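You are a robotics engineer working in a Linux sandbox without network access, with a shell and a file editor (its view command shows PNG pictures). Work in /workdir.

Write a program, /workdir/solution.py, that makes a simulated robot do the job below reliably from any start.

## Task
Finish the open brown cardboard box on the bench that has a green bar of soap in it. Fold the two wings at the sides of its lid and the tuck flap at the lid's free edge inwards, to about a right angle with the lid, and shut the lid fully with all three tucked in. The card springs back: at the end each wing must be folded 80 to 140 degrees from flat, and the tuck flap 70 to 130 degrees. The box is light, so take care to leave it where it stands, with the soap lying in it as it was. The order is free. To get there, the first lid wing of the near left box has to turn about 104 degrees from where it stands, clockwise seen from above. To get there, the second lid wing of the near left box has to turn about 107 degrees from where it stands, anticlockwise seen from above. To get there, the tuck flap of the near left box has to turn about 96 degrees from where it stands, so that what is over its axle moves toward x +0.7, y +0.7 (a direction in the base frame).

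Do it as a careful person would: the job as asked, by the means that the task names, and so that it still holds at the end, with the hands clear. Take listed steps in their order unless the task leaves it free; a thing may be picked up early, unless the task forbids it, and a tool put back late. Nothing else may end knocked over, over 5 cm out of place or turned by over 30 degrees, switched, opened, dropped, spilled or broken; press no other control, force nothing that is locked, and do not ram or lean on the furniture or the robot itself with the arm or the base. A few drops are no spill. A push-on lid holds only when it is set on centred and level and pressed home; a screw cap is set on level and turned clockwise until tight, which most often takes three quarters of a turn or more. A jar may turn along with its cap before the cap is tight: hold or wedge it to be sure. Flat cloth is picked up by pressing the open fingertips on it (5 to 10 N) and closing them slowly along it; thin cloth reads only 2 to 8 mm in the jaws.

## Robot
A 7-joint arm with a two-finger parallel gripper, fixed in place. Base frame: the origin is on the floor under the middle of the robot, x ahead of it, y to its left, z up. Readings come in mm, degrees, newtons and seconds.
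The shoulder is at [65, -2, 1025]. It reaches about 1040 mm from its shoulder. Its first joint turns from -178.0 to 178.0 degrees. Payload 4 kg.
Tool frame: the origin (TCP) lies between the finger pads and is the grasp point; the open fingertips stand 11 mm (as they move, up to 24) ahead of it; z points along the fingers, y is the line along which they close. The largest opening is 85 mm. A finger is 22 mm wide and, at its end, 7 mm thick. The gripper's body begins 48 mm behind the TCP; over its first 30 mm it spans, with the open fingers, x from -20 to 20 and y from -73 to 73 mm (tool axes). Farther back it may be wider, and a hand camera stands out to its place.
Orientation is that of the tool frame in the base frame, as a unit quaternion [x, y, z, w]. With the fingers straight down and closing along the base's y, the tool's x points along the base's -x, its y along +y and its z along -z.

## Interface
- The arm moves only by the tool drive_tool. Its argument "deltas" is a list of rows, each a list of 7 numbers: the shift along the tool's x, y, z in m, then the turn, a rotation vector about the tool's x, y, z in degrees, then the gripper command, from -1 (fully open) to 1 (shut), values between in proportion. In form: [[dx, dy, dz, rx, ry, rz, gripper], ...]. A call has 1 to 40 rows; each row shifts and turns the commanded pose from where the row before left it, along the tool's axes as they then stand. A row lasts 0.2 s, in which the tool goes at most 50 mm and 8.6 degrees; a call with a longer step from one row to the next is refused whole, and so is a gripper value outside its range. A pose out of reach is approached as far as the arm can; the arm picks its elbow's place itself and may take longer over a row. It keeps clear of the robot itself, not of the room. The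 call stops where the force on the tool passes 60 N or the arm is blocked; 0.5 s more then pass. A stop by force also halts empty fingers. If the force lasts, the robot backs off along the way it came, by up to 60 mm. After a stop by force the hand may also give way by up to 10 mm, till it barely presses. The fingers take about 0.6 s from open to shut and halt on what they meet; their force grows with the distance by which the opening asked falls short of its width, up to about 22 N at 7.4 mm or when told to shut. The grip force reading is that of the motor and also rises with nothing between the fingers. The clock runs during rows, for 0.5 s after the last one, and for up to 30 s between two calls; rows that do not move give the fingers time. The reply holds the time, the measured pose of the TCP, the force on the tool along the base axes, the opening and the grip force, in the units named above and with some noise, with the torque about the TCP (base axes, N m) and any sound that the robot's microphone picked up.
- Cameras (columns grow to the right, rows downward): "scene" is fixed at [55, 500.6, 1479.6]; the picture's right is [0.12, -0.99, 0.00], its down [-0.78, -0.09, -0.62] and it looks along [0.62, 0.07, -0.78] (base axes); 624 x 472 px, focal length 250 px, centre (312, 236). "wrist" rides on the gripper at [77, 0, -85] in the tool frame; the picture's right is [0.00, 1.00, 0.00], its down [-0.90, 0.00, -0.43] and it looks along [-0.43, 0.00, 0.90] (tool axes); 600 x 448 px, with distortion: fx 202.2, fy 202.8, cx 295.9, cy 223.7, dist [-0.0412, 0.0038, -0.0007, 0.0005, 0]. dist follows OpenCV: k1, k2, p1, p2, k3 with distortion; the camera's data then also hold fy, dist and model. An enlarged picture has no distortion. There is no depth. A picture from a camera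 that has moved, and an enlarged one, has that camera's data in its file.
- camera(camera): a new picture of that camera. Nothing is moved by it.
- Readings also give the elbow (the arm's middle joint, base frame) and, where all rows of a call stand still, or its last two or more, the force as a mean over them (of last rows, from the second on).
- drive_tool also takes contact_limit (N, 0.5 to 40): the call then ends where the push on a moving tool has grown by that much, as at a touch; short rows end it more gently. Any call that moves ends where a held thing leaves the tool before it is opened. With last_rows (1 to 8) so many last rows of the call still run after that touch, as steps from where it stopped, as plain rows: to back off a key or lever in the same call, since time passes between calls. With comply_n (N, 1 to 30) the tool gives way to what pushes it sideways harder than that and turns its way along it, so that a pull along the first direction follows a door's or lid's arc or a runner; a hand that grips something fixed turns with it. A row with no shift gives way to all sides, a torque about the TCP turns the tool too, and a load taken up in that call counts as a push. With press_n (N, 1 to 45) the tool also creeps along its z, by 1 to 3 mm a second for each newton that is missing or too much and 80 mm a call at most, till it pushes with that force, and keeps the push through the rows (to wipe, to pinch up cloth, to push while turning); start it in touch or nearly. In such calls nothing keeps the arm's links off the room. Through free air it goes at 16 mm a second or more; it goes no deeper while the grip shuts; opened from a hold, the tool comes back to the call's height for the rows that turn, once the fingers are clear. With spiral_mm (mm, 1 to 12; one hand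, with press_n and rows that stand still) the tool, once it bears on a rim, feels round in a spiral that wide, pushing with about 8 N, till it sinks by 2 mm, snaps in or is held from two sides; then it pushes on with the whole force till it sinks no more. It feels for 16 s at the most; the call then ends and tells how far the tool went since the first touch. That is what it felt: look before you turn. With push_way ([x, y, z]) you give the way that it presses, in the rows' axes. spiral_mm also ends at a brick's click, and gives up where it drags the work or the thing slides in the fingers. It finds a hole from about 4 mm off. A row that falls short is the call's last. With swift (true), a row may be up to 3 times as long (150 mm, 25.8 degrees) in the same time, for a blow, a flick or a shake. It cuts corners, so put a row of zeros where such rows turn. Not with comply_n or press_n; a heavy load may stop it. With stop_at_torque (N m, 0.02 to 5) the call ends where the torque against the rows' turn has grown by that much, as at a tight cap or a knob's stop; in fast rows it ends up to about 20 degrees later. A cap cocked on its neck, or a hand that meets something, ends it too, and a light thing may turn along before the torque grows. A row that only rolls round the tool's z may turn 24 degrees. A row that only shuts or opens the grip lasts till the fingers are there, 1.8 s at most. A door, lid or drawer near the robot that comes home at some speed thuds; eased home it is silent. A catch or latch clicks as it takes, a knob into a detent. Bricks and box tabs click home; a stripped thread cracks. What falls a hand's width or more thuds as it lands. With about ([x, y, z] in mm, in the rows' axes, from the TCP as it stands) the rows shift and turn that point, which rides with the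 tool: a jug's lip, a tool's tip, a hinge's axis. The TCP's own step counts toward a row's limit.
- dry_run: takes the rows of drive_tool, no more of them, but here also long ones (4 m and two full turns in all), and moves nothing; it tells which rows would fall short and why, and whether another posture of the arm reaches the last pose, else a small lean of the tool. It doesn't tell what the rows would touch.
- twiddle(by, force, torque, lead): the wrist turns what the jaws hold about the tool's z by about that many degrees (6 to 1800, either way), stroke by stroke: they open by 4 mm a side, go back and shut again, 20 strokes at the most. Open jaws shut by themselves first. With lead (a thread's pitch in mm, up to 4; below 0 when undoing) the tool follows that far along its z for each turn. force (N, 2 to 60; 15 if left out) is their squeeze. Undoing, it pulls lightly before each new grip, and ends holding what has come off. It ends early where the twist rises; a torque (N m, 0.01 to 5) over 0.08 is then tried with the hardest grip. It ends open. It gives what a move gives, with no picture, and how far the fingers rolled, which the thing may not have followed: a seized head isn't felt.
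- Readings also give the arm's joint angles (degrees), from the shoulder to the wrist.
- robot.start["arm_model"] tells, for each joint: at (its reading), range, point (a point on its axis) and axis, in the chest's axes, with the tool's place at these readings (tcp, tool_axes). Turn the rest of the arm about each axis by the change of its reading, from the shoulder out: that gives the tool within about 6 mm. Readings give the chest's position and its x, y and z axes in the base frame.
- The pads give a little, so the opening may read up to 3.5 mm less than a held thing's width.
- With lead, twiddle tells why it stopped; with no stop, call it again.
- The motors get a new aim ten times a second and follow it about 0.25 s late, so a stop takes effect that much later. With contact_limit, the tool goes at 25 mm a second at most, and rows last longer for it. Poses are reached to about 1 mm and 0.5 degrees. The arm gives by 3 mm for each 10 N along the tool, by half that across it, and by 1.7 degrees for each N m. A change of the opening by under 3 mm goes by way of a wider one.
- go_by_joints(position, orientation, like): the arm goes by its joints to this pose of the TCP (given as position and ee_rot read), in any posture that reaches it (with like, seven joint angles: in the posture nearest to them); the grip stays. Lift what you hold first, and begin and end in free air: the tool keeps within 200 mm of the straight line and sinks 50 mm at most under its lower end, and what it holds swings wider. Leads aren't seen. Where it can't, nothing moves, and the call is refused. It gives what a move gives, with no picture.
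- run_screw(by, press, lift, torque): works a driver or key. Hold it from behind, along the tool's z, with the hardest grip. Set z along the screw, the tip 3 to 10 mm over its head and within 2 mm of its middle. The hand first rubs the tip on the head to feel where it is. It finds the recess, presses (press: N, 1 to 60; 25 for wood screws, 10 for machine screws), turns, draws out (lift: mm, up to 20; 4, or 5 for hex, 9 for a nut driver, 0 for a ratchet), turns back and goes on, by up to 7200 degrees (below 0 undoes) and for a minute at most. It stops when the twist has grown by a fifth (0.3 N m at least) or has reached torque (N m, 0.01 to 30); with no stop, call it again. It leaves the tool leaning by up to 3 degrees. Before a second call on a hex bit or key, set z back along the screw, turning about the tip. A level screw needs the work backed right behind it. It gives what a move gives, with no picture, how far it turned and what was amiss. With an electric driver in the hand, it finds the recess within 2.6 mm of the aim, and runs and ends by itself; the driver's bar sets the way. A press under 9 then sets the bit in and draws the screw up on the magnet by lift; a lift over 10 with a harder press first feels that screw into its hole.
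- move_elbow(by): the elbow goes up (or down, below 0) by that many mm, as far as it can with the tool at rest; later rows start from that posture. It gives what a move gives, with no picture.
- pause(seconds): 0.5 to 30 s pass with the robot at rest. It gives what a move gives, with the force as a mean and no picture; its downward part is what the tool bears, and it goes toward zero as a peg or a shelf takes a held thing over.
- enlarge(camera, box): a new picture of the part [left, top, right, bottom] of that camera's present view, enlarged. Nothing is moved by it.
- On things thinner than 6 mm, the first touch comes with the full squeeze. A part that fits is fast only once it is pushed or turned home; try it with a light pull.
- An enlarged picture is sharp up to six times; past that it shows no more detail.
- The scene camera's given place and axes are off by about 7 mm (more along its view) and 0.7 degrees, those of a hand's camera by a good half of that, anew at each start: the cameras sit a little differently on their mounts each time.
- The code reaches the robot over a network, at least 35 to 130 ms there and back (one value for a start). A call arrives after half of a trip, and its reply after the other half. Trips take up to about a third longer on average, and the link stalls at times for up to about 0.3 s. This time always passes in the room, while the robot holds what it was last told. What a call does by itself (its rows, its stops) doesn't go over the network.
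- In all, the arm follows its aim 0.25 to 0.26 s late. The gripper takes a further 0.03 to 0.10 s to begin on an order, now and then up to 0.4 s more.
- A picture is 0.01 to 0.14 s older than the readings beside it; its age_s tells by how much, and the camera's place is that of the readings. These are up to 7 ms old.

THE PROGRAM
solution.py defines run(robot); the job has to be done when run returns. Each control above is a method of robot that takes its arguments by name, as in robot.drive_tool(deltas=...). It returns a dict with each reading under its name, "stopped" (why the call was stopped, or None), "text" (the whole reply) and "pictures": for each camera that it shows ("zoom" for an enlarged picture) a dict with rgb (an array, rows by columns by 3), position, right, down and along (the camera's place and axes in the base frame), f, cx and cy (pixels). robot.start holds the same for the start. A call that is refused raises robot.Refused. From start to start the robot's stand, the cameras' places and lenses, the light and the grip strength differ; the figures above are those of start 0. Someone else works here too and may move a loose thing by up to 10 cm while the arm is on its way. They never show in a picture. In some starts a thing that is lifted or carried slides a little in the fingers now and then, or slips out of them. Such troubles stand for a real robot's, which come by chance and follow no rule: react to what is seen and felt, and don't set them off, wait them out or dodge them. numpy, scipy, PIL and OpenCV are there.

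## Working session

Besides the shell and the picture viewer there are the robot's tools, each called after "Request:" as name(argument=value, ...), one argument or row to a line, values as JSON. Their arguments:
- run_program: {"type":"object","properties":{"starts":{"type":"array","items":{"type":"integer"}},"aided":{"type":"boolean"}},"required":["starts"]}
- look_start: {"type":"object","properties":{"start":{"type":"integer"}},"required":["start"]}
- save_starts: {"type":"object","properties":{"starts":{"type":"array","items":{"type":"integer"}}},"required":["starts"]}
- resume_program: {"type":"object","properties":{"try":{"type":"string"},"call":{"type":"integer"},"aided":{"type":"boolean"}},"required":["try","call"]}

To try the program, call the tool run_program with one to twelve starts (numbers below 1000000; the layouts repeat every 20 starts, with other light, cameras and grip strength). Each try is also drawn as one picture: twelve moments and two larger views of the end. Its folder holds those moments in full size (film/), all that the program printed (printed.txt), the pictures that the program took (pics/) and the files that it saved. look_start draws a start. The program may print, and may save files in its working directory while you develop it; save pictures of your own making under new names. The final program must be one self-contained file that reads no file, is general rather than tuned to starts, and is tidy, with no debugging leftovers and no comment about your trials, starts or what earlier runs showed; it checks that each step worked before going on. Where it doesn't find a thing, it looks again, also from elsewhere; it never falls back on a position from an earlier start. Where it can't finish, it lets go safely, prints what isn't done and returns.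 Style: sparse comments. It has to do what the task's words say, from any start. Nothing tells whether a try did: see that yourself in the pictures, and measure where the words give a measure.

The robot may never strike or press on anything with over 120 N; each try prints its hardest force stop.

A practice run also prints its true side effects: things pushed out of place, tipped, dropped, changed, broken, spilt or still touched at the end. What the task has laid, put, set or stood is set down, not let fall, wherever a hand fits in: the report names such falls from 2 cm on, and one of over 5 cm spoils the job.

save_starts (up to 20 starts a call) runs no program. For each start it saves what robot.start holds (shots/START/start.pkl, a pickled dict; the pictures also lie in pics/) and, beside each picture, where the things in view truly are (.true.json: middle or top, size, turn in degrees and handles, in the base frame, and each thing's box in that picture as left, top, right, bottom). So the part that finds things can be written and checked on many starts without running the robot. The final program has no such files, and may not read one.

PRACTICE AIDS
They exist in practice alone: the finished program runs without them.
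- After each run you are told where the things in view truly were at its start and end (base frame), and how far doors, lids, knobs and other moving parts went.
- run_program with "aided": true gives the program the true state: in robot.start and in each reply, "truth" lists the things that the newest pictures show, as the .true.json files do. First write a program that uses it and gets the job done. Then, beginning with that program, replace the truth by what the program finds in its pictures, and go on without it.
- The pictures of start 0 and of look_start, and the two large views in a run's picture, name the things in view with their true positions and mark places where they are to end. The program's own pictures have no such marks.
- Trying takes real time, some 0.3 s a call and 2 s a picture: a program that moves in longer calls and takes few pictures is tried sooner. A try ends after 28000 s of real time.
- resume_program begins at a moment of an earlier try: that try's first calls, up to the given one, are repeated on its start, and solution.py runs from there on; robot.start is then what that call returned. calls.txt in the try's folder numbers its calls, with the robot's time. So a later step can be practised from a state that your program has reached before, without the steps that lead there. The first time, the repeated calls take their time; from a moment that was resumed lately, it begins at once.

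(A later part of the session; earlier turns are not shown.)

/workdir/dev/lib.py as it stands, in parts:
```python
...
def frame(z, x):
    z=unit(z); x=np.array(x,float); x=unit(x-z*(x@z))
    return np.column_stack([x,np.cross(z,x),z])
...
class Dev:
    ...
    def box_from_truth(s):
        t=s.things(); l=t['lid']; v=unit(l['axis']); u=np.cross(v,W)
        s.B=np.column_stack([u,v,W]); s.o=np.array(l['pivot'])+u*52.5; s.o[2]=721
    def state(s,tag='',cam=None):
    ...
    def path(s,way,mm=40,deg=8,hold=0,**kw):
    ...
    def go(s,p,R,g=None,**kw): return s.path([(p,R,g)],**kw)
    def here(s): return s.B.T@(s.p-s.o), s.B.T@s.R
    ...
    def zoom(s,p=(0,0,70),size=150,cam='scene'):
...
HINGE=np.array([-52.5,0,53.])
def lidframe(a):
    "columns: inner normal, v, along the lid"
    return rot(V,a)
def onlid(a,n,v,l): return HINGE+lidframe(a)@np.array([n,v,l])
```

Request:
run_program(
  starts=[1],
  aided=true,
)

```text
start 1: the program crashed; ended at 7 s after 6 calls; force stops 0; side effects: none; picture: runs/003_start1/film.png
truly, at the start (base frame, mm): first lid wing of the near left box middle [428.0, 480.0, 819.0], turned to 6.0 degrees (shut 90.0, open 0.0); second lid wing of the near left box middle [550.0, 357.0, 819.0], turned to 3.0 degrees (shut 90.0, open 0.0); tuck flap of the near left box middle [482.0, 412.0, 884.0], turned to 4.0 degrees (shut 90.0, open 0.0); lid of the near left box middle [488.0, 417.0, 823.0], turned to -8.0 degrees (shut 90.0, open -10.0); back wall of the near left box middle [493.0, 422.0, 748.0], turned to 90.0 degrees (shut 90.0, open 0.0); first side wall of the near left box middle [479.0, 511.0, 748.0], turned to 90.5 degrees (shut 90.0, open 0.0); bar of soap middle [530.0, 460.0, 736.0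], turned -45.0 degrees; rim fold of the near left box middle [567.0, 496.0, 775.0], turned to 90.0 degrees (shut 90.0, open 0.0); cardboard box middle [530.0, 460.0, 721.0], turned 45.0 degrees; second side wall of the near left box middle [581.0, 409.0, 748.0], turned to 90.5 degrees (shut 90.0, open 0.0)
truly, at the end (base frame, mm): first lid wing of the near left box middle [431.0, 482.0, 819.0], turned to 6.0 degrees (shut 90.0, open 0.0); second lid wing of the near left box middle [552.0, 359.0, 819.0], turned to 3.0 degrees (shut 90.0, open 0.0); tuck flap of the near left box middle [488.0, 418.0, 885.0], turned to 4.0 degrees (shut 90.0, open 0.0); lid of the near left box middle [490.0, 420.0, 823.0], turned to -3.8 degrees (shut 90.0, open -10.0); back wall of the near left box middle [493.0, 422.0, 748.0], turned to 90.0 degrees (shut 90.0, open 0.0); first back ear of the near left box middle [458.0, 460.0, 748.0], turned to 90.0 degrees (shut 90.0, open 0.0); bar of soap middle [530.0, 460.0, 736.0], turned -45.0 degrees; second side wall of the near left box middle [581.0, 409.0, 748.0], turned to 90.4 degrees (shut 90.0, open 0.0); first side wall of the near left box middle [479.0, 511.0, 748.0], turned to 90.4 degrees (shut 90.0, open 0.0); cardboard box middle [530.0, 460.0, 721.0], turned 45.0 degrees; rim fold of the near left box middle [567.0, 496.0, 775.0], turned to 90.0 degrees (shut 90.0, open 0.0); locking flap of the near left box middle [565.0, 494.0, 748.0], turned to 90.0 degrees (shut 90.0, open 0.0); front wall of the near left box middle [568.0, 497.0, 748.0], turned to 89.7 degrees (shut 90.0, open 0.0); tab pair of the near left box middle [565.0, 494.0, 722.0], slid to -0.0 (shut 0.0, open 2.0)
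truly, parts that move: first lid wing of the near left box turns from 90 (shut) to 0 (open) degrees: 6 at the start, 6 to 6 on the way, 6 at the end; second lid wing of the near left box turns from 90 (shut) to 0 (open) degrees: 3 at the start, 3 to 3 on the way, 3 at the end; tuck flap of the near left box turns from 90 (shut) to 0 (open) degrees: 4 at the start, 4 to 4 on the way, 4 at the end; lid of the near left box turns from 90 (shut) to -10 (open) degrees: -8 at the start, -8 to 8.7 on the way, -3.8 at the end; back wall of the near left box turns from 90 (shut) to 0 (open) degrees: 90 at the start, 90 to 90.8 on the way, 90 at the end; first side wall of the near left box turns from 90 (shut) to 0 (open) degrees: 90.5 at the start, 90.4 to 90.5 on the way, 90.4 at the end; rim fold of the near left box turns from 90 (shut) to 0 (open) degrees: 90 at the start, 90 to 90 on the way, 90 at the end; second side wall of the near left box turns from 90 (shut) to 0 (open) degrees: 90.5 at the start, 90.4 to 90.5 on the way, 90.4 at the end
Traceback (most recent call last):
  File "solution.py", line 11, in run
    d.state('  pic',cam='scene')
    ~~~~~~~^^^^^^^^^^^^^^^^^^^^^
  File "/workdir/dev/lib.py", line 35, in state
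    s.log(tag,'t',r['clock'],'L,w1,w2,F',a,b,'tcp',s.B.T@(np.array(s.r['position'])-s.o),'F',s.B.T@np.array(s.r['wrist_force']),'gap',s.r['finger_gap'],s.r['stopped'] or '',[l for l in s.r['text'].split('\n') if 'reach' in l or 'sound' in l or 'heard' in l] or '')
                  ~^^^^^^^^^
KeyError: 'clock'
```

```bash
cd /workdir; sed -i "s/'t',r\['clock'\]/'t',s.r.get('clock')/" dev/lib.py; cat runs/003_start1/log.txt
```

```text
start t 0.0 L,w1,w2,F [-8.0, 6.0, 3.0, 4.0] [-52.5   0.   53. ][-0.71, 0.71, 0.0] yaw 45.0 tilt 0 tcp [-246.   126.7  343.1] F [ 0.4  0.1 -0.2] gap 85.4  
above t 2.0 L,w1,w2,F [-8.0, 6.0, 3.0, 4.0] [-52.5   0.   53. ][-0.71, 0.71, 0.0] yaw 45.0 tilt 0 tcp [-130.6    0.8  260.4] F [ 0.   0.7 -0.7] gap 0.0  
behind t 3.5 L,w1,w2,F [-8.0, 6.0, 3.0, 4.0] [-52.5   0.   53. ][-0.71, 0.71, 0.0] yaw 45.0 tilt 0 tcp [-100.4   -1.4  129.2] F [ 1.1 -0.9 -0.7] gap 0.0  
push 10 t 6.0 L,w1,w2,F [8.7, 6.0, 3.0, 4.0] [-51.1  -0.   53. ][-0.71, 0.71, 0.0] yaw 45.0 tilt 0 tcp [-63.7  -0.2 130.5] F [-0.4  0.5 -0.9] gap 0.0  
  release t 7.4 L,w1,w2,F [-3.8, 6.0, 3.0, 4.0] [-51.8   0.7  53. ][-0.71, 0.71, 0.0] yaw 45.0 tilt 0 tcp [-96.4  -0.5 119.8] F [ 0.4 -0.5 -1. ] gap 0.0  
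```

Request:
run_program(
  starts=[1],
  aided=true,
)

```text
start 1: the program ran to its end; ended at 40 s after 22 calls; force stops 0; side effects: none; picture: runs/004_start1/film.png
truly, at the start (base frame, mm): first lid wing of the near left box middle [428.0, 480.0, 819.0], turned to 6.0 degrees (shut 90.0, open 0.0); second lid wing of the near left box middle [550.0, 357.0, 819.0], turned to 3.0 degrees (shut 90.0, open 0.0); tuck flap of the near left box middle [482.0, 412.0, 884.0], turned to 4.0 degrees (shut 90.0, open 0.0); lid of the near left box middle [488.0, 417.0, 823.0], turned to -8.0 degrees (shut 90.0, open -10.0); back wall of the near left box middle [493.0, 422.0, 748.0], turned to 90.0 degrees (shut 90.0, open 0.0); first side wall of the near left box middle [479.0, 511.0, 748.0], turned to 90.5 degrees (shut 90.0, open 0.0); bar of soap middle [530.0, 460.0, 736.0], turned -45.0 degrees; rim fold of the near left box middle [567.0, 496.0, 775.0], turned to 90.0 degrees (shut 90.0, open 0.0); cardboard box middle [530.0, 460.0, 721.0], turned 45.0 degrees; second side wall of the near left box middle [581.0, 409.0, 748.0], turned to 90.5 degrees (shut 90.0, open 0.0)
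truly, at the end (base frame, mm): first lid wing of the near left box middle [464.0, 516.0, 779.0], turned to 5.6 degrees (shut 90.0, open 0.0); second lid wing of the near left box middle [586.0, 394.0, 780.0], turned to 3.2 degrees (shut 90.0, open 0.0); tuck flap of the near left box middle [572.0, 501.0, 788.0], turned to 4.1 degrees (shut 90.0, open 0.0); lid of the near left box middle [528.0, 458.0, 781.0], turned to 81.8 degrees (shut 90.0, open -10.0); back wall of the near left box middle [493.0, 422.0, 748.0], turned to 90.8 degrees (shut 90.0, open 0.0); first back ear of the near left box middle [458.0, 460.0, 748.0], turned to 90.0 degrees (shut 90.0, open 0.0); rim fold of the near left box middle [567.0, 496.0, 775.0], turned to 90.0 degrees (shut 90.0, open 0.0); first side wall of the near left box middle [479.0, 511.0, 748.0], turned to 90.3 degrees (shut 90.0, open 0.0); second side wall of the near left box middle [581.0, 409.0, 748.0], turned to 90.3 degrees (shut 90.0, open 0.0); bar of soap middle [530.0, 460.0, 736.0], turned -45.0 degrees; cardboard box middle [530.0, 460.0, 721.0], turned 45.0 degrees; locking flap of the near left box middle [565.0, 494.0, 748.0], turned to 90.0 degrees (shut 90.0, open 0.0); front wall of the near left box middle [568.0, 497.0, 748.0], turned to 89.8 degrees (shut 90.0, open 0.0); tab pair of the near left box middle [565.0, 494.0, 722.0], slid to -0.0 (shut 0.0, open 2.0)
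truly, parts that move: first lid wing of the near left box turns from 90 (shut) to 0 (open) degrees: 6 at the start, 5.5 to 6.1 on the way, 5.6 at the end; second lid wing of the near left box turns from 90 (shut) to 0 (open) degrees: 3 at the start, 3 to 3.2 on the way, 3.2 at the end; tuck flap of the near left box turns from 90 (shut) to 0 (open) degrees: 4 at the start, 4 to 4.1 on the way, 4.1 at the end; lid of the near left box turns from 90 (shut) to -10 (open) degrees: -8 at the start, -8 to 86.5 on the way, 81.8 at the end; back wall of the near left box turns from 90 (shut) to 0 (open) degrees: 90 at the start, 90 to 90.8 on the way, 90.8 at the end; first side wall of the near left box turns from 90 (shut) to 0 (open) degrees: 90.5 at the start, 90.3 to 90.5 on the way, 90.3 at the end; rim fold of the near left box turns from 90 (shut) to 0 (open) degrees: 90 at the start, 90 to 90 on the way, 90 at the end; second side wall of the near left box turns from 90 (shut) to 0 (open) degrees: 90.5 at the start, 90.3 to 90.5 on the way, 90.3 at the end
```

```bash
cd /workdir; cat $(ls -d runs/*|tail -1)/log.txt
```

```text
start t 0.0 L,w1,w2,F [-8.0, 6.0, 3.0, 4.0] [-52.5   0.   53. ][-0.71, 0.71, 0.0] yaw 45.0 tilt 0 tcp [-246.   126.7  343.1] F [ 0.4  0.1 -0.2] gap 85.4  
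above t 2.0 L,w1,w2,F [-8.0, 6.0, 3.0, 4.0] [-52.5   0.   53. ][-0.71, 0.71, 0.0] yaw 45.0 tilt 0 tcp [-130.8    0.1  260.9] F [ 0.4  0.5 -0.7] gap 0.0  
behind t 3.4 L,w1,w2,F [-8.0, 6.0, 3.0, 4.0] [-52.5   0.   53. ][-0.71, 0.71, 0.0] yaw 45.0 tilt 0 tcp [-100.2   -1.6  129.4] F [ 1.1 -1.3 -0.7] gap 0.0  
push 10 t 5.8 L,w1,w2,F [8.9, 6.0, 3.0, 4.0] [-51.1  -0.   53. ][-0.71, 0.71, 0.0] yaw 45.0 tilt 0 tcp [-63.5  -0.  130.8] F [-0.4  0.5 -0.8] gap 0.0  
  release t 7.2 L,w1,w2,F [-3.4, 6.0, 3.0, 4.0] [-51.8   0.7  53. ][-0.71, 0.71, 0.0] yaw 45.0 tilt 0 tcp [-96.6  -0.4 120.2] F [ 0.4 -0.5 -1. ] gap 0.0  
  pic t 7.2 L,w1,w2,F [-3.4, 6.0, 3.0, 4.0] [-51.8   0.7  53. ][-0.71, 0.71, 0.0] yaw 45.0 tilt 0 tcp [-96.6  -0.4 120.2] F [ 0.4 -0.5 -1. ] gap 0.0  
push 30 t 10.3 L,w1,w2,F [31.7, 6.0, 3.0, 4.0] [-51.1  -0.   53. ][-0.71, 0.71, 0.0] yaw 45.0 tilt 0 tcp [-35.5  -0.4 129.8] F [-0.   0.1 -0.1] gap 0.0  
  release t 11.9 L,w1,w2,F [22.5, 6.0, 3.0, 4.0] [-51.1  -0.   53. ][-0.71, 0.71, 0.0] yaw 45.0 tilt 0 tcp [-95.1  -0.9 121.5] F [-0.2  0.2 -0.8] gap 0.0  
  pic t 11.9 L,w1,w2,F [22.5, 6.0, 3.0, 4.0] [-51.1  -0.   53. ][-0.71, 0.71, 0.0] yaw 45.0 tilt 0 tcp [-95.1  -0.9 121.5] F [-0.2  0.2 -0.8] gap 0.0  
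push 50 t 15.6 L,w1,w2,F [51.0, 6.1, 3.1, 4.0] [-51.1  -0.   53. ][-0.71, 0.71, 0.0] yaw 45.0 tilt 0 tcp [-10.5  -0.6 118.9] F [-1.2  0.4  0.6] gap 0.0  
  release t 17.1 L,w1,w2,F [43.7, 6.1, 3.1, 4.0] [-51.1  -0.   53. ][-0.71, 0.71, 0.0] yaw 45.0 tilt 0 tcp [-69.1  -1.6 129.3] F [ 0.4 -0.6  0.5] gap 0.0  
  pic t 17.1 L,w1,w2,F [43.7, 6.1, 3.1, 4.0] [-51.1  -0.   53. ][-0.71, 0.71, 0.0] yaw 45.0 tilt 0 tcp [-69.1  -1.6 129.3] F [ 0.4 -0.6  0.5] gap 0.0  
push 70 t 20.8 L,w1,w2,F [72.3, 6.1, 3.1, 4.1] [-51.1  -0.   53. ][-0.71, 0.71, 0.0] yaw 45.0 tilt 0 tcp [  9.3   0.7 100.4] F [ 0.5 -0.1 -0.1] gap 0.0  
  release t 22.4 L,w1,w2,F [66.1, 6.1, 3.1, 4.1] [-51.1  -0.   53. ][-0.71, 0.71, 0.0] yaw 45.0 tilt 0 tcp [-43.2   0.4 129.7] F [0.1 1.1 0.9] gap 0.0  
  pic t 22.4 L,w1,w2,F [66.1, 6.1, 3.1, 4.1] [-51.1  -0.   53. ][-0.71, 0.71, 0.0] yaw 45.0 tilt 0 tcp [-43.2   0.4 129.7] F [0.1 1.1 0.9] gap 0.0  
push 85 t 25.9 L,w1,w2,F [86.5, 5.5, 3.1, 4.1] [-51.1  -0.   53. ][-0.71, 0.71, 0.0] yaw 45.0 tilt 0 tcp [19.3  0.1 84.1] F [-0.1 -0.8  0.6] gap 0.0  
  release t 27.5 L,w1,w2,F [81.8, 5.6, 3.2, 4.1] [-51.1  -0.   53. ][-0.71, 0.71, 0.0] yaw 45.0 tilt 0 tcp [-23.7   0.1 127.9] F [ 0.   0.  -0.3] gap 0.0  
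  pic t 27.5 L,w1,w2,F [81.8, 5.6, 3.2, 4.1] [-51.1  -0.   53. ][-0.71, 0.71, 0.0] yaw 45.0 tilt 0 tcp [-23.7   0.1 127.9] F [ 0.   0.  -0.3] gap 0.0  
above t 29.1 L,w1,w2,F [81.8, 5.6, 3.2, 4.1] [-51.1  -0.   53. ][-0.71, 0.71, 0.0] yaw 45.0 tilt 0 tcp [-130.4    1.6  259.3] F [-1.4  0.7  0.4] gap 0.0  
later t 39.8 L,w1,w2,F [81.8, 5.6, 3.2, 4.1] [-51.1  -0.   53. ][-0.71, 0.71, 0.0] yaw 45.0 tilt 0 tcp [-130.1    1.6  259.3] F [ 0.5 -0.4  0. ] gap 0.0  
```

```bash
cd /workdir; cat > solution.py <<'E'
import sys; sys.path.insert(0,'/workdir/dev')
from lib import *
def run(robot):
    d=Dev(robot); d.box_from_truth(); d.state('start')
    pics=[]
    def shot(box=(100,75,500,373)):
        r=robot.enlarge(camera='wrist',box=list(box)); pics.append((r['pictures']['zoom'],d.r['position'],d.r['ee_rot']))
    R=frame(-W,U)
    d.go([-20,0,300],R,85,hold=2); shot()
    d.go([-20,0,230],R,85,hold=2); shot()
    d.go([0,0,200],R,85,hold=2); shot()
    d.go([0,60,200],R,85,hold=2); shot()
    d.go([0,-60,200],R,85,hold=2); shot()
    d.go([0,-60,230],R,85,hold=2)
    d.go([-30,-20,230],frame(-W,-V),85,hold=2); shot()
    d.go([-70,0,220],frame(-W,-U),85,hold=2); shot()
    d.go([-110,0,130],frame(-W+0.8*U,-U),85,hold=2); shot((0,0,600,448))
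    d.go([-150,0,100],frame(-W*0.3+U,-U),85,hold=2); shot((0,0,600,448))
    d.go([-110,0,230],frame(-W+0.8*U,-U),85,hold=2); shot()
    d.go([-30,20,230],frame(-W,V),85,hold=2); shot()
    pickle.dump((pics,d.o,d.B),open('pics.pkl','wb'))
E
```

```text
(no output)
```

Request:
run_program(
  starts=[1],
  aided=true,
)

```text
start 1: the program ran to its end; ended at 31 s after 23 calls; force stops 0; side effects: none; picture: runs/005_start1/film.png
truly, at the start (base frame, mm): first lid wing of the near left box middle [428.0, 480.0, 819.0], turned to 6.0 degrees (shut 90.0, open 0.0); second lid wing of the near left box middle [550.0, 357.0, 819.0], turned to 3.0 degrees (shut 90.0, open 0.0); tuck flap of the near left box middle [482.0, 412.0, 884.0], turned to 4.0 degrees (shut 90.0, open 0.0); lid of the near left box middle [488.0, 417.0, 823.0], turned to -8.0 degrees (shut 90.0, open -10.0); back wall of the near left box middle [493.0, 422.0, 748.0], turned to 90.0 degrees (shut 90.0, open 0.0); first side wall of the near left box middle [479.0, 511.0, 748.0], turned to 90.5 degrees (shut 90.0, open 0.0); bar of soap middle [530.0, 460.0, 736.0], turned -45.0 degrees; rim fold of the near left box middle [567.0, 496.0, 775.0], turned to 90.0 degrees (shut 90.0, open 0.0); cardboard box middle [530.0, 460.0, 721.0], turned 45.0 degrees; second side wall of the near left box middle [581.0, 409.0, 748.0], turned to 90.5 degrees (shut 90.0, open 0.0)
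truly, at the end (base frame, mm): first lid wing of the near left box middle [428.0, 480.0, 819.0], turned to 6.0 degrees (shut 90.0, open 0.0); second lid wing of the near left box middle [550.0, 357.0, 819.0], turned to 3.0 degrees (shut 90.0, open 0.0); tuck flap of the near left box middle [482.0, 412.0, 884.0], turned to 4.0 degrees (shut 90.0, open 0.0); lid of the near left box middle [488.0, 417.0, 823.0], turned to -8.0 degrees (shut 90.0, open -10.0); rim fold of the near left box middle [567.0, 496.0, 775.0], turned to 90.0 degrees (shut 90.0, open 0.0); back wall of the near left box middle [493.0, 422.0, 748.0], turned to 90.0 degrees (shut 90.0, open 0.0); first back ear of the near left box middle [458.0, 460.0, 748.0], turned to 90.0 degrees (shut 90.0, open 0.0); first side wall of the near left box middle [479.0, 511.0, 748.0], turned to 90.5 degrees (shut 90.0, open 0.0); second back ear of the near left box middle [531.0, 387.0, 748.0], turned to 90.0 degrees (shut 90.0, open 0.0); bar of soap middle [530.0, 460.0, 736.0], turned -45.0 degrees; locking flap of the near left box middle [565.0, 494.0, 748.0], turned to 90.0 degrees (shut 90.0, open 0.0); front wall of the near left box middle [568.0, 497.0, 748.0], turned to 89.6 degrees (shut 90.0, open 0.0); second side wall of the near left box middle [581.0, 409.0, 748.0], turned to 90.5 degrees (shut 90.0, open 0.0); cardboard box middle [530.0, 460.0, 721.0], turned 45.0 degrees
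truly, parts that move: first lid wing of the near left box turns from 90 (shut) to 0 (open) degrees: 6 at the start, 6 to 6 on the way, 6 at the end; second lid wing of the near left box turns from 90 (shut) to 0 (open) degrees: 3 at the start, 3 to 3 on the way, 3 at the end; tuck flap of the near left box turns from 90 (shut) to 0 (open) degrees: 4 at the start, 4 to 4 on the way, 4 at the end; lid of the near left box turns from 90 (shut) to -10 (open) degrees: -8 at the start, -8 to -8 on the way, -8 at the end; back wall of the near left box turns from 90 (shut) to 0 (open) degrees: 90 at the start, 90 to 90 on the way, 90 at the end; first side wall of the near left box turns from 90 (shut) to 0 (open) degrees: 90.5 at the start, 90.5 to 90.5 on the way, 90.5 at the end; rim fold of the near left box turns from 90 (shut) to 0 (open) degrees: 90 at the start, 90 to 90 on the way, 90 at the end; second side wall of the near left box turns from 90 (shut) to 0 (open) degrees: 90.5 at the start, 90.5 to 90.5 on the way, 90.5 at the end
```

```bash
cd /workdir; cat > dev/mont.py <<'E'
import sys,glob
from PIL import Image
def mont(fs,out,cols=3,w=600):
    ims=[Image.open(f).convert('RGB') if isinstance(f,str) else Image.fromarray(f) for f in fs]
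    h=int(w*0.755)
    m=Image.new('RGB',(w*cols,h*((len(ims)+cols-1)//cols)))
    for i,a in enumerate(ims):
        k=min(w/a.width,h/a.height)
        m.paste(a.resize((int(a.width*k),int(a.height*k)),Image.LANCZOS),(w*(i%cols),h*(i//cols)))
    m.save(out)
if __name__=='__main__':
    run=sorted(glob.glob('/workdir/runs/*'))[-1] if sys.argv[1]=='last' else glob.glob('/workdir/runs/'+sys.argv[1]+'*')[0]
    fs=sorted(glob.glob(run+'/pics/*'+sys.argv[2]+'.png'))
    if len(sys.argv)>5: fs=eval('fs['+sys.argv[5]+']')
    print(run,len(fs)); mont(fs,'/workdir/m.png',int(sys.argv[3]),int(sys.argv[4]))
E
cat $(ls -d runs/*|tail -1)/log.txt; python3 dev/mont.py last zoom 4 450
```

```text
start t 0.0 L,w1,w2,F [-8.0, 6.0, 3.0, 4.0] [-52.5   0.   53. ][-0.71, 0.71, 0.0] yaw 45.0 tilt 0 tcp [-246.   126.7  343.1] F [ 0.4  0.1 -0.2] gap 85.4  
STOP clock: 23.6
position: [431.6, 361.7, 830.3]
ee_rot: [-0.326, 0.784, 0.202, 0.488]
wrist_force: [0.0, -0.2, 0.6]
torque: [0.0, -0.01, -0.03]
finger_gap: 85.4
grip_force: 0.0
joint angles: [65.8, 59.8, 30.3, 144.9, -172.5, 85.5, -25.7]
elbow: [214.0, 334.2, 1236.9]
out of reach, approached as far as the arm can: row 4 (row 4: joint 4 at its end (1 is at the shoulder); short by 4.0 mm and 3.0 degrees)
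joints allow a turn about the tool's z of: [160.0, -200.0]
chest position: [0.1, -0.0, 1024.7]
chest axes: [[1.0, 0.0, 0.0], [0.0, 1.0, 0.0], [0.0, 0.0, 1.0]]
/workdir/runs/005_start1 11
```

View /workdir/m.png

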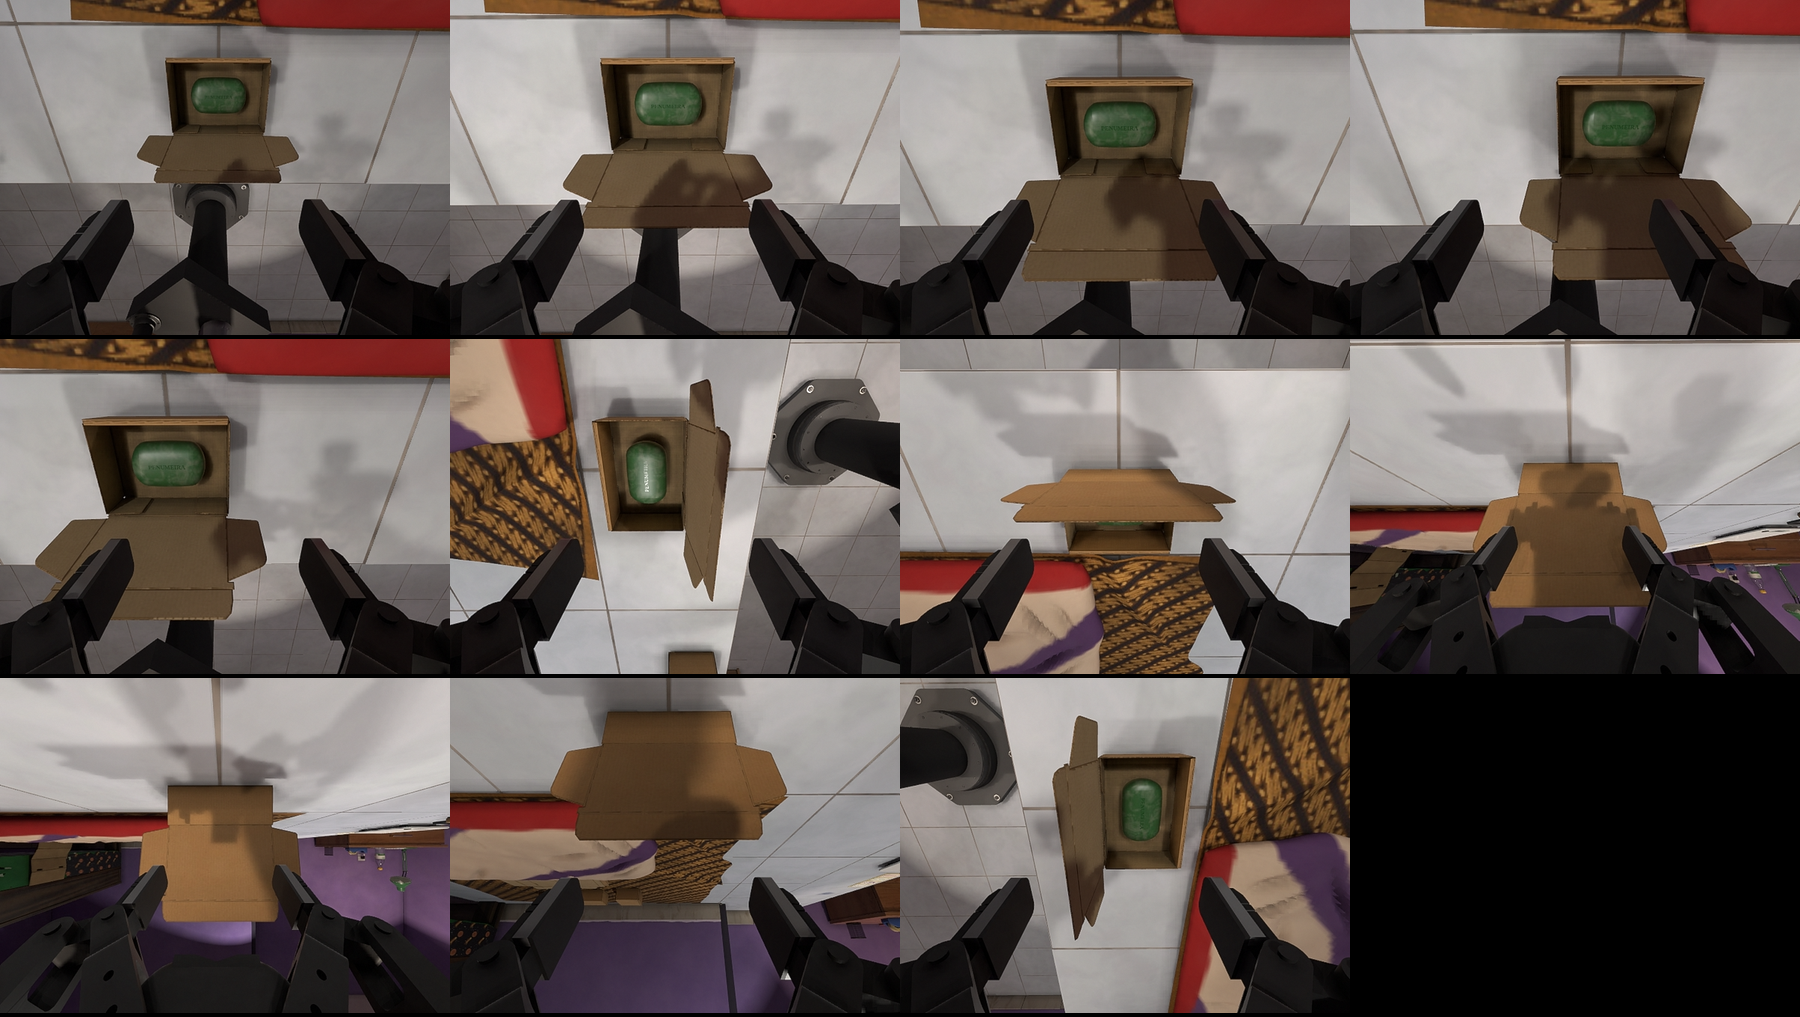

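```bash
cd /workdir; cat > dev/rect.py <<'E'
import sys; sys.path.insert(0,'/workdir/dev')
from lib import *
import cv2
pics,o,B=pickle.load(open('runs/005_start1/pics.pkl','rb'))
out=[]
K=6
for i,n in ((1,0.8),(9,-0.8)):
    c=pics[i][0]
    vv,ll=np.meshgrid(np.arange(-120,120,1/K),np.arange(135,-15,-1/K))
    P=HINGE+np.stack([vv*0+n,vv,ll],-1)@lidframe(-8).T
    D=o+P@B.T-c['position']
    z=D@c['along']; x=c['cx']+c['f']*(D@c['right'])/z; y=c['cy']+c['f']*(D@c['down'])/z
    im=cv2.remap(c['rgb'],x.astype('f4'),y.astype('f4'),cv2.INTER_CUBIC)
    im=np.clip(im*1.5,0,255).astype('u1')
    for v in range(-120,120,10):
        for l in range(-10,135,10):
            cv2.circle(im,((v+120)*K,(135-l)*K),2 if (v%50 or l%50) else 4,(0,0,255),-1)
    out.append(im)
cv2.imwrite('m.png',np.vstack(out)[...,::-1])
E
python3 dev/rect.py
```

```text
(no output)
```

View /workdir/m.png

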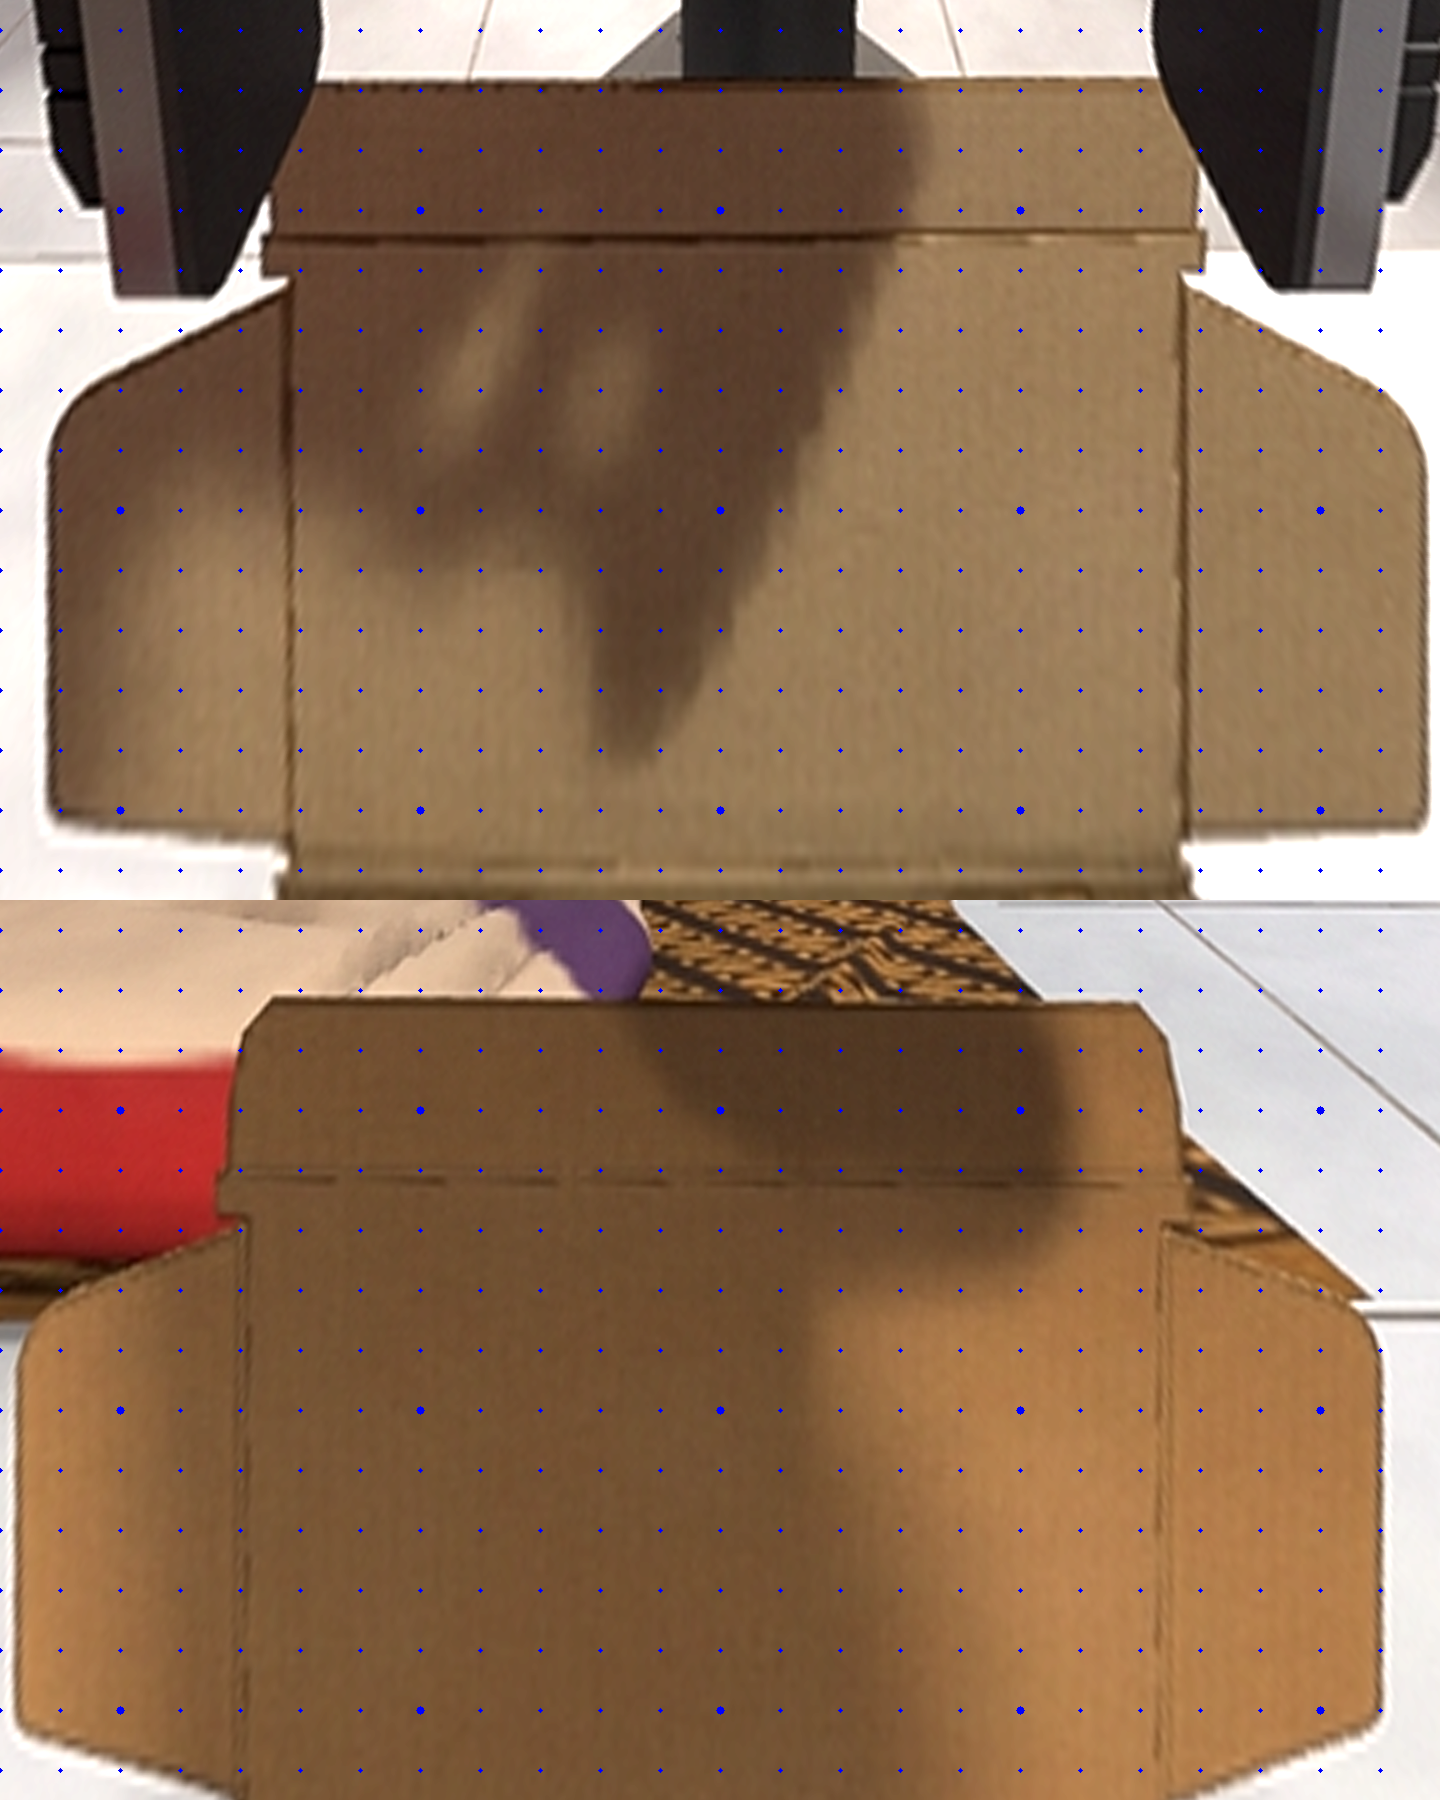

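```bash
cd /workdir; cat > solution.py <<'E'
import sys; sys.path.insert(0,'/workdir/dev')
from lib import *
def run(robot):
    d=Dev(robot); d.box_from_truth(); d.state('start')
    L=-8
    R=lidframe(L)@frame(-W,-U)
    d.go(onlid(L,0,0,200),R,0,hold=2); d.state('above'); d.zoom((-50,0,130),80)
    def tip(th): return 24.5*np.sin(np.radians(th)), 99+24.5*np.cos(np.radians(th))
    d.go(onlid(L,2+4,0,124+24+3),R,0,hold=2); d.state('near'); d.zoom((-50,0,130),80)
    for th in (4,15,30,45,60,75,90):
        n,l=tip(th)
        d.go(onlid(L,n+4,0,l+24),R,0,mm=2,hold=4); d.state('th %d'%th)
    d.zoom((-50,0,130),80)
    d.go(onlid(L,n+4,0,l+24+25),R,0,mm=4,hold=4); d.state('rel')
    for dl in (-4,-8,-12):
        d.go(onlid(L,n+2,0,l+24+dl),R,0,mm=3,hold=4); d.state('dl %d'%dl)
    d.zoom((-50,0,130),80)
    d.go(onlid(L,n+4,0,l+24+25),R,0,mm=4,hold=4); d.state('rel')
    d.r=robot.pause(seconds=10); d.state('later')
    d.zoom((-50,0,130),80)
E
```

```text
(no output)
```

Request:
run_program(
  starts=[2],
  aided=true,
)

```text
start 2: the program ran to its end; ended at 43 s after 20 calls; force stops 0; side effects: none; picture: runs/006_start2/film.png
truly, at the start (base frame, mm): first lid wing of the near left box middle [464.0, 445.0, 819.0], turned to 6.0 degrees (shut 90.0, open 0.0); second lid wing of the near left box middle [585.0, 322.0, 819.0], turned to 3.0 degrees (shut 90.0, open 0.0); tuck flap of the near left box middle [517.0, 376.0, 884.0], turned to 4.0 degrees (shut 90.0, open 0.0); lid of the near left box middle [523.0, 382.0, 823.0], turned to -8.0 degrees (shut 90.0, open -10.0); back wall of the near left box middle [528.0, 387.0, 748.0], turned to 90.0 degrees (shut 90.0, open 0.0)
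truly, at the end (base frame, mm): first lid wing of the near left box middle [462.0, 444.0, 819.0], turned to 6.0 degrees (shut 90.0, open 0.0); second lid wing of the near left box middle [583.0, 321.0, 818.0], turned to 3.0 degrees (shut 90.0, open 0.0); tuck flap of the near left box middle [524.0, 384.0, 868.0], turned to 119.3 degrees (shut 90.0, open 0.0); lid of the near left box middle [521.0, 381.0, 823.0], turned to -7.9 degrees (shut 90.0, open -10.0); back wall of the near left box middle [527.0, 387.0, 748.0], turned to 88.6 degrees (shut 90.0, open 0.0); rim fold of the near left box middle [601.0, 461.0, 775.0], turned to 90.0 degrees (shut 90.0, open 0.0); first back ear of the near left box middle [492.0, 425.0, 748.0], turned to 90.0 degrees (shut 90.0, open 0.0); bar of soap middle [565.0, 425.0, 736.0], turned -45.0 degrees; second side wall of the near left box middle [616.0, 374.0, 748.0], turned to 90.1 degrees (shut 90.0, open 0.0); first side wall of the near left box middle [514.0, 476.0, 748.0], turned to 90.1 degrees (shut 90.0, open 0.0); locking flap of the near left box middle [600.0, 459.0, 748.0], turned to 90.0 degrees (shut 90.0, open 0.0); front wall of the near left box middle [603.0, 462.0, 748.0], turned to 89.9 degrees (shut 90.0, open 0.0); cardboard box middle [565.0, 425.0, 721.0], turned 45.0 degrees; tab pair of the near left box middle [600.0, 459.0, 722.0], slid to -0.0 (shut 0.0, open 2.0)
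truly, parts that move: first lid wing of the near left box turns from 90 (shut) to 0 (open) degrees: 6 at the start, 6 to 6 on the way, 6 at the end; second lid wing of the near left box turns from 90 (shut) to 0 (open) degrees: 3 at the start, 3 to 3 on the way, 3 at the end; tuck flap of the near left box turns from 90 (shut) to 0 (open) degrees: 4 at the start, 4 to 129.3 on the way, 119.3 at the end; lid of the near left box turns from 90 (shut) to -10 (open) degrees: -8 at the start, -10.6 to -5 on the way, -7.9 at the end; back wall of the near left box turns from 90 (shut) to 0 (open) degrees: 90 at the start, 88.2 to 90.8 on the way, 88.6 at the end; rim fold of the near left box turns from 90 (shut) to 0 (open) degrees: 90 at the start, 90 to 90 on the way, 90 at the end; second side wall of the near left box turns from 90 (shut) to 0 (open) degrees: 90.5 at the start, 90.1 to 90.5 on the way, 90.1 at the end; first side wall of the near left box turns from 90 (shut) to 0 (open) degrees: 90.5 at the start, 90.1 to 90.5 on the way, 90.1 at the end
```

```bash
cd /workdir; cat $(ls -d runs/*|tail -1)/log.txt; python3 dev/mont.py last zoom 3 450
```

```text
start t 0.0 L,w1,w2,F [-8.0, 6.0, 3.0, 4.0] [-52.5   0.   53. ][-0.71, 0.71, 0.0] tcp [-313.1 -149.5  341.9] F [-0.1  0.   0.4] gap 85.3  
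above t 2.6 L,w1,w2,F [-8.0, 6.0, 3.0, 4.0] [-52.5   0.   53. ][-0.71, 0.71, 0.0] yaw 45.0 tilt 0 tcp [-80.8  -1.7 250.2] F [0.1 0.1 0.7] gap 0.0  
near t 4.1 L,w1,w2,F [-8.0, 6.0, 3.0, 4.0] [-52.5   0.   53. ][-0.71, 0.71, 0.0] yaw 45.0 tilt 0 tcp [-67.3  -1.4 203.3] F [-0.4 -0.1  0.3] gap 0.0  
th 4 t 6.0 L,w1,w2,F [-8.1, 6.0, 3.0, 4.0] [-52.5   0.   53. ][-0.71, 0.71, 0.0] yaw 45.0 tilt 0 tcp [-67.1  -1.5 199.8] F [-0.1  0.6 -0.1] gap 0.0  
th 15 t 8.0 L,w1,w2,F [-8.5, 6.0, 3.0, 4.0] [-51.1  -0.   53. ][-0.71, 0.71, 0.0] yaw 45.0 tilt 0 tcp [-63.7  -0.2 200.1] F [ 0.4 -0.4  2.4] gap 0.0  
th 30 t 10.1 L,w1,w2,F [-5.0, 6.0, 3.0, 4.4] [-51.8   0.7  53. ][-0.71, 0.71, 0.0] yaw 45.0 tilt 0 tcp [-56.1   0.1 200.5] F [-0.2 -1.1  5. ] gap 0.0  
th 45 t 12.3 L,w1,w2,F [-10.6, 6.0, 3.0, 49.6] [-51.8   0.7  53. ][-0.71, 0.71, 0.0] yaw 45.0 tilt 0 tcp [-51.4   0.1 195. ] F [0.1 0.1 0.5] gap 0.0  
th 60 t 14.5 L,w1,w2,F [-9.2, 6.0, 3.0, 65.4] [-53.2   0.7  53. ][-0.71, 0.71, 0.0] yaw 45.0 tilt 0 tcp [-46.2   0.6 190.2] F [0.  0.4 1.3] gap 0.0  
th 75 t 16.7 L,w1,w2,F [-8.2, 6.0, 3.0, 78.4] [-53.2   0.7  53. ][-0.71, 0.71, 0.0] yaw 45.0 tilt 0 tcp [-43.4   0.1 185.3] F [0.6 0.3 0. ] gap 0.0  
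th 90 t 18.9 L,w1,w2,F [-7.7, 6.0, 3.0, 94.3] [-53.2   0.7  53. ][-0.71, 0.71, 0.0] yaw 45.0 tilt 0 tcp [-41.8   0.  178.6] F [-0.2  0.2  0.2] gap 0.0  ['heard: thud']
rel t 21.8 L,w1,w2,F [-7.7, 6.0, 3.0, 84.2] [-53.2   0.7  53. ][-0.71, 0.71, 0.0] yaw 45.0 tilt 0 tcp [-44.8  -0.4 204. ] F [ 0.  -0.1  0.2] gap 0.0  ['heard: thud']
dl -4 t 25.1 L,w1,w2,F [-7.8, 6.0, 3.0, 107.6] [-53.2   0.7  53. ][-0.71, 0.71, 0.0] yaw 45.0 tilt 0 tcp [-42.3  -0.7 174.1] F [0.4 0.9 0.5] gap 0.0  ['heard: thud']
dl -8 t 26.9 L,w1,w2,F [-7.8, 6.0, 3.0, 116.3] [-53.2   0.7  53. ][-0.71, 0.71, 0.0] yaw 45.0 tilt 0 tcp [-43.2  -0.4 171. ] F [0.5 0.2 0.4] gap 0.0  
dl -12 t 28.7 L,w1,w2,F [-7.7, 6.0, 3.0, 129.3] [-53.2   0.7  53. ][-0.71, 0.71, 0.0] yaw 45.0 tilt 0 tcp [-41.6  -0.7 166.6] F [-0.5  0.5  0.5] gap 0.0  
rel t 32.2 L,w1,w2,F [-7.9, 6.0, 3.0, 119.3] [-53.2   0.7  53. ][-0.71, 0.71, 0.0] yaw 45.0 tilt 0 tcp [-45.4  -0.4 202.9] F [ 0.6 -0.6 -0.3] gap 0.0  
later t 42.8 L,w1,w2,F [-7.9, 6.0, 3.0, 119.3] [-53.2   0.7  53. ][-0.71, 0.71, 0.0] yaw 45.0 tilt 0 tcp [-45.4  -0.4 202.9] F [-0.4  0.5 -0.1] gap 0.0  
/workdir/runs/006_start2 5
```

View /workdir/m.png

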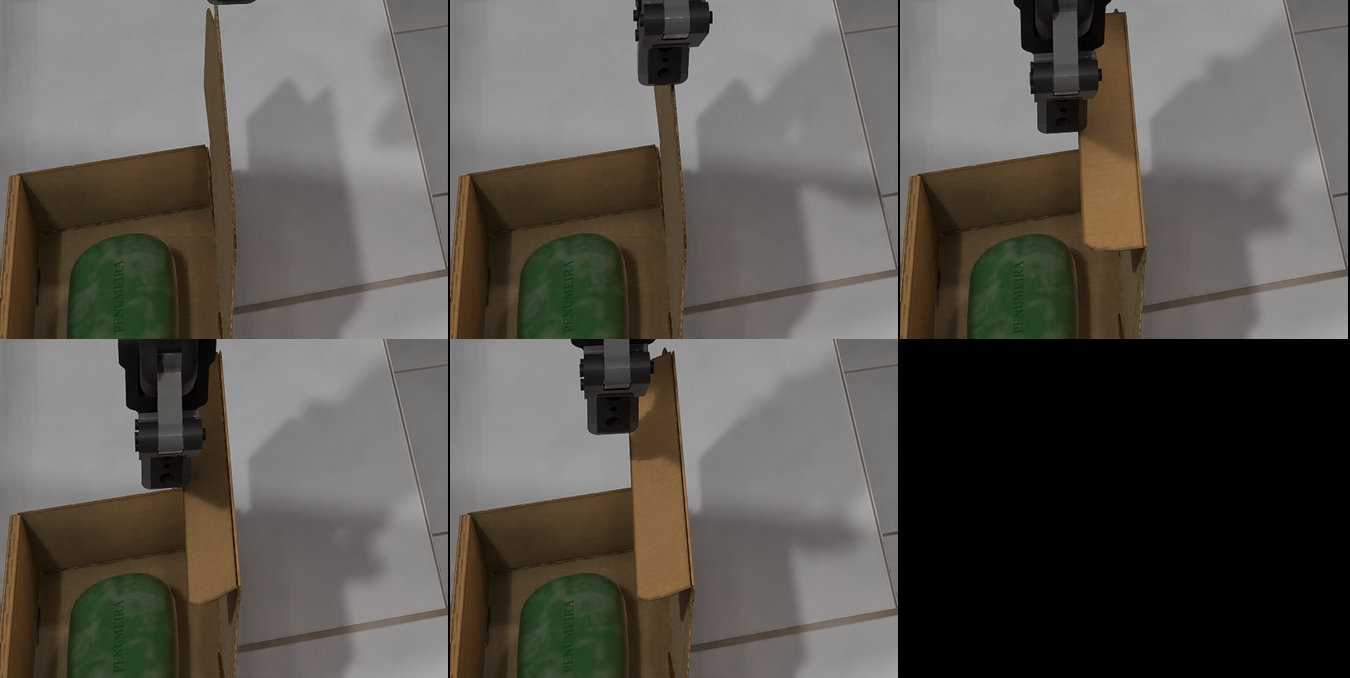

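```bash
cd /workdir; cat >> dev/lib.py <<'E'
TIP=np.array([[x,y,24.] for x in(-10,10) for y in(-7,7)])
def tcp_for(point,R,push,soft=1.5):
    "TCP that puts the foremost part of the shut fingertips, along push, on point"
    c=TIP@R.T; h=c@push; w=np.exp((h-h.max())/soft); w/=w.sum()
    q=w@c
    return point-q-push*(h.max()-q@push)
def wing_path(L,side,th0,th1,r=27,l=20,step=10):
    way=[]
    for th in np.linspace(th0,th1,int(abs(th1-th0)/step)+2):
        t=np.radians(th); F=lidframe(L)
        push=F@np.array([np.cos(t),-side*np.sin(t),0])
        P=onlid(L,r*np.sin(t),side*(69.3+r*np.cos(t)),l)-0.75*push
        R=frame([0.3,-side*0.6,-0.75],-U)
        way.append((tcp_for(P,R,push),R))
    return way
E
cat > solution.py <<'E'
import sys; sys.path.insert(0,'/workdir/dev')
from lib import *
def run(robot):
    d=Dev(robot); d.box_from_truth(); d.state('start')
    L=-8
    for side in (1,-1):
        w=wing_path(L,side,-25,0)
        d.go(w[0][0]+[-10,side*20,150],w[0][1],0); d.state('above')
        d.go(*w[0],hold=2); d.state('near'); d.zoom((-50,0,100),110)
        for a in range(-15,115,20):
            d.path(wing_path(L,side,a,a+20),mm=5,hold=2); d.state('to %d'%(a+20))
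        d.zoom((-50,0,100),110)
        p,R=d.here(); d.go(p+[5,side*30,10],R,mm=10); d.state('off')
        d.go(p+[5,side*30,170],R)
    R=lidframe(L)@frame(-W,-U)
    d.go(onlid(L,0,0,200),R,0,hold=2); d.state('above'); d.zoom((-50,0,100),110)
    def tip(th): return 24.5*np.sin(np.radians(th)), 99+24.5*np.cos(np.radians(th))
    d.go(onlid(L,2+4,0,124+24+3),R,0,hold=2); d.state('near')
    for th in (15,30,45,60,75,90):
        n,l=tip(th)
        d.go(onlid(L,n+4,0,l+24),R,0,mm=2,hold=0); d.state('th %d'%th)
    d.go(onlid(L,n+2,0,l+24-8),R,0,mm=3,hold=2); d.state('over')
    d.go(onlid(L,n+4,0,l+24+25),R,0,mm=4,hold=2); d.state('rel')
    R=frame(-W+0.6*U,-U)
    d.go([-110,0,200],R,0); d.go([-110,0,135],R,0); d.state('behind');d.zoom((-50,0,100),110)
    def lp(a):
        push=lidframe(a)@U
        return tcp_for(onlid(a,-0.75,0,80),R,push),R
    for a in (20,50,70,80,86,90,91,92,93):
        d.path([lp(b) for b in np.arange(a-30 if a<60 else a-5,a+.1,5)],mm=6,hold=2); d.state('push %d'%a)
    d.zoom((0,0,50),110)
    p,R=d.here(); d.go(p+[0,0,30],R,mm=5,hold=3); d.state('rel'); d.go(p+[-50,0,130],R); d.zoom((0,0,50),110);d.state('end')
E
```

```text
(no output)
```

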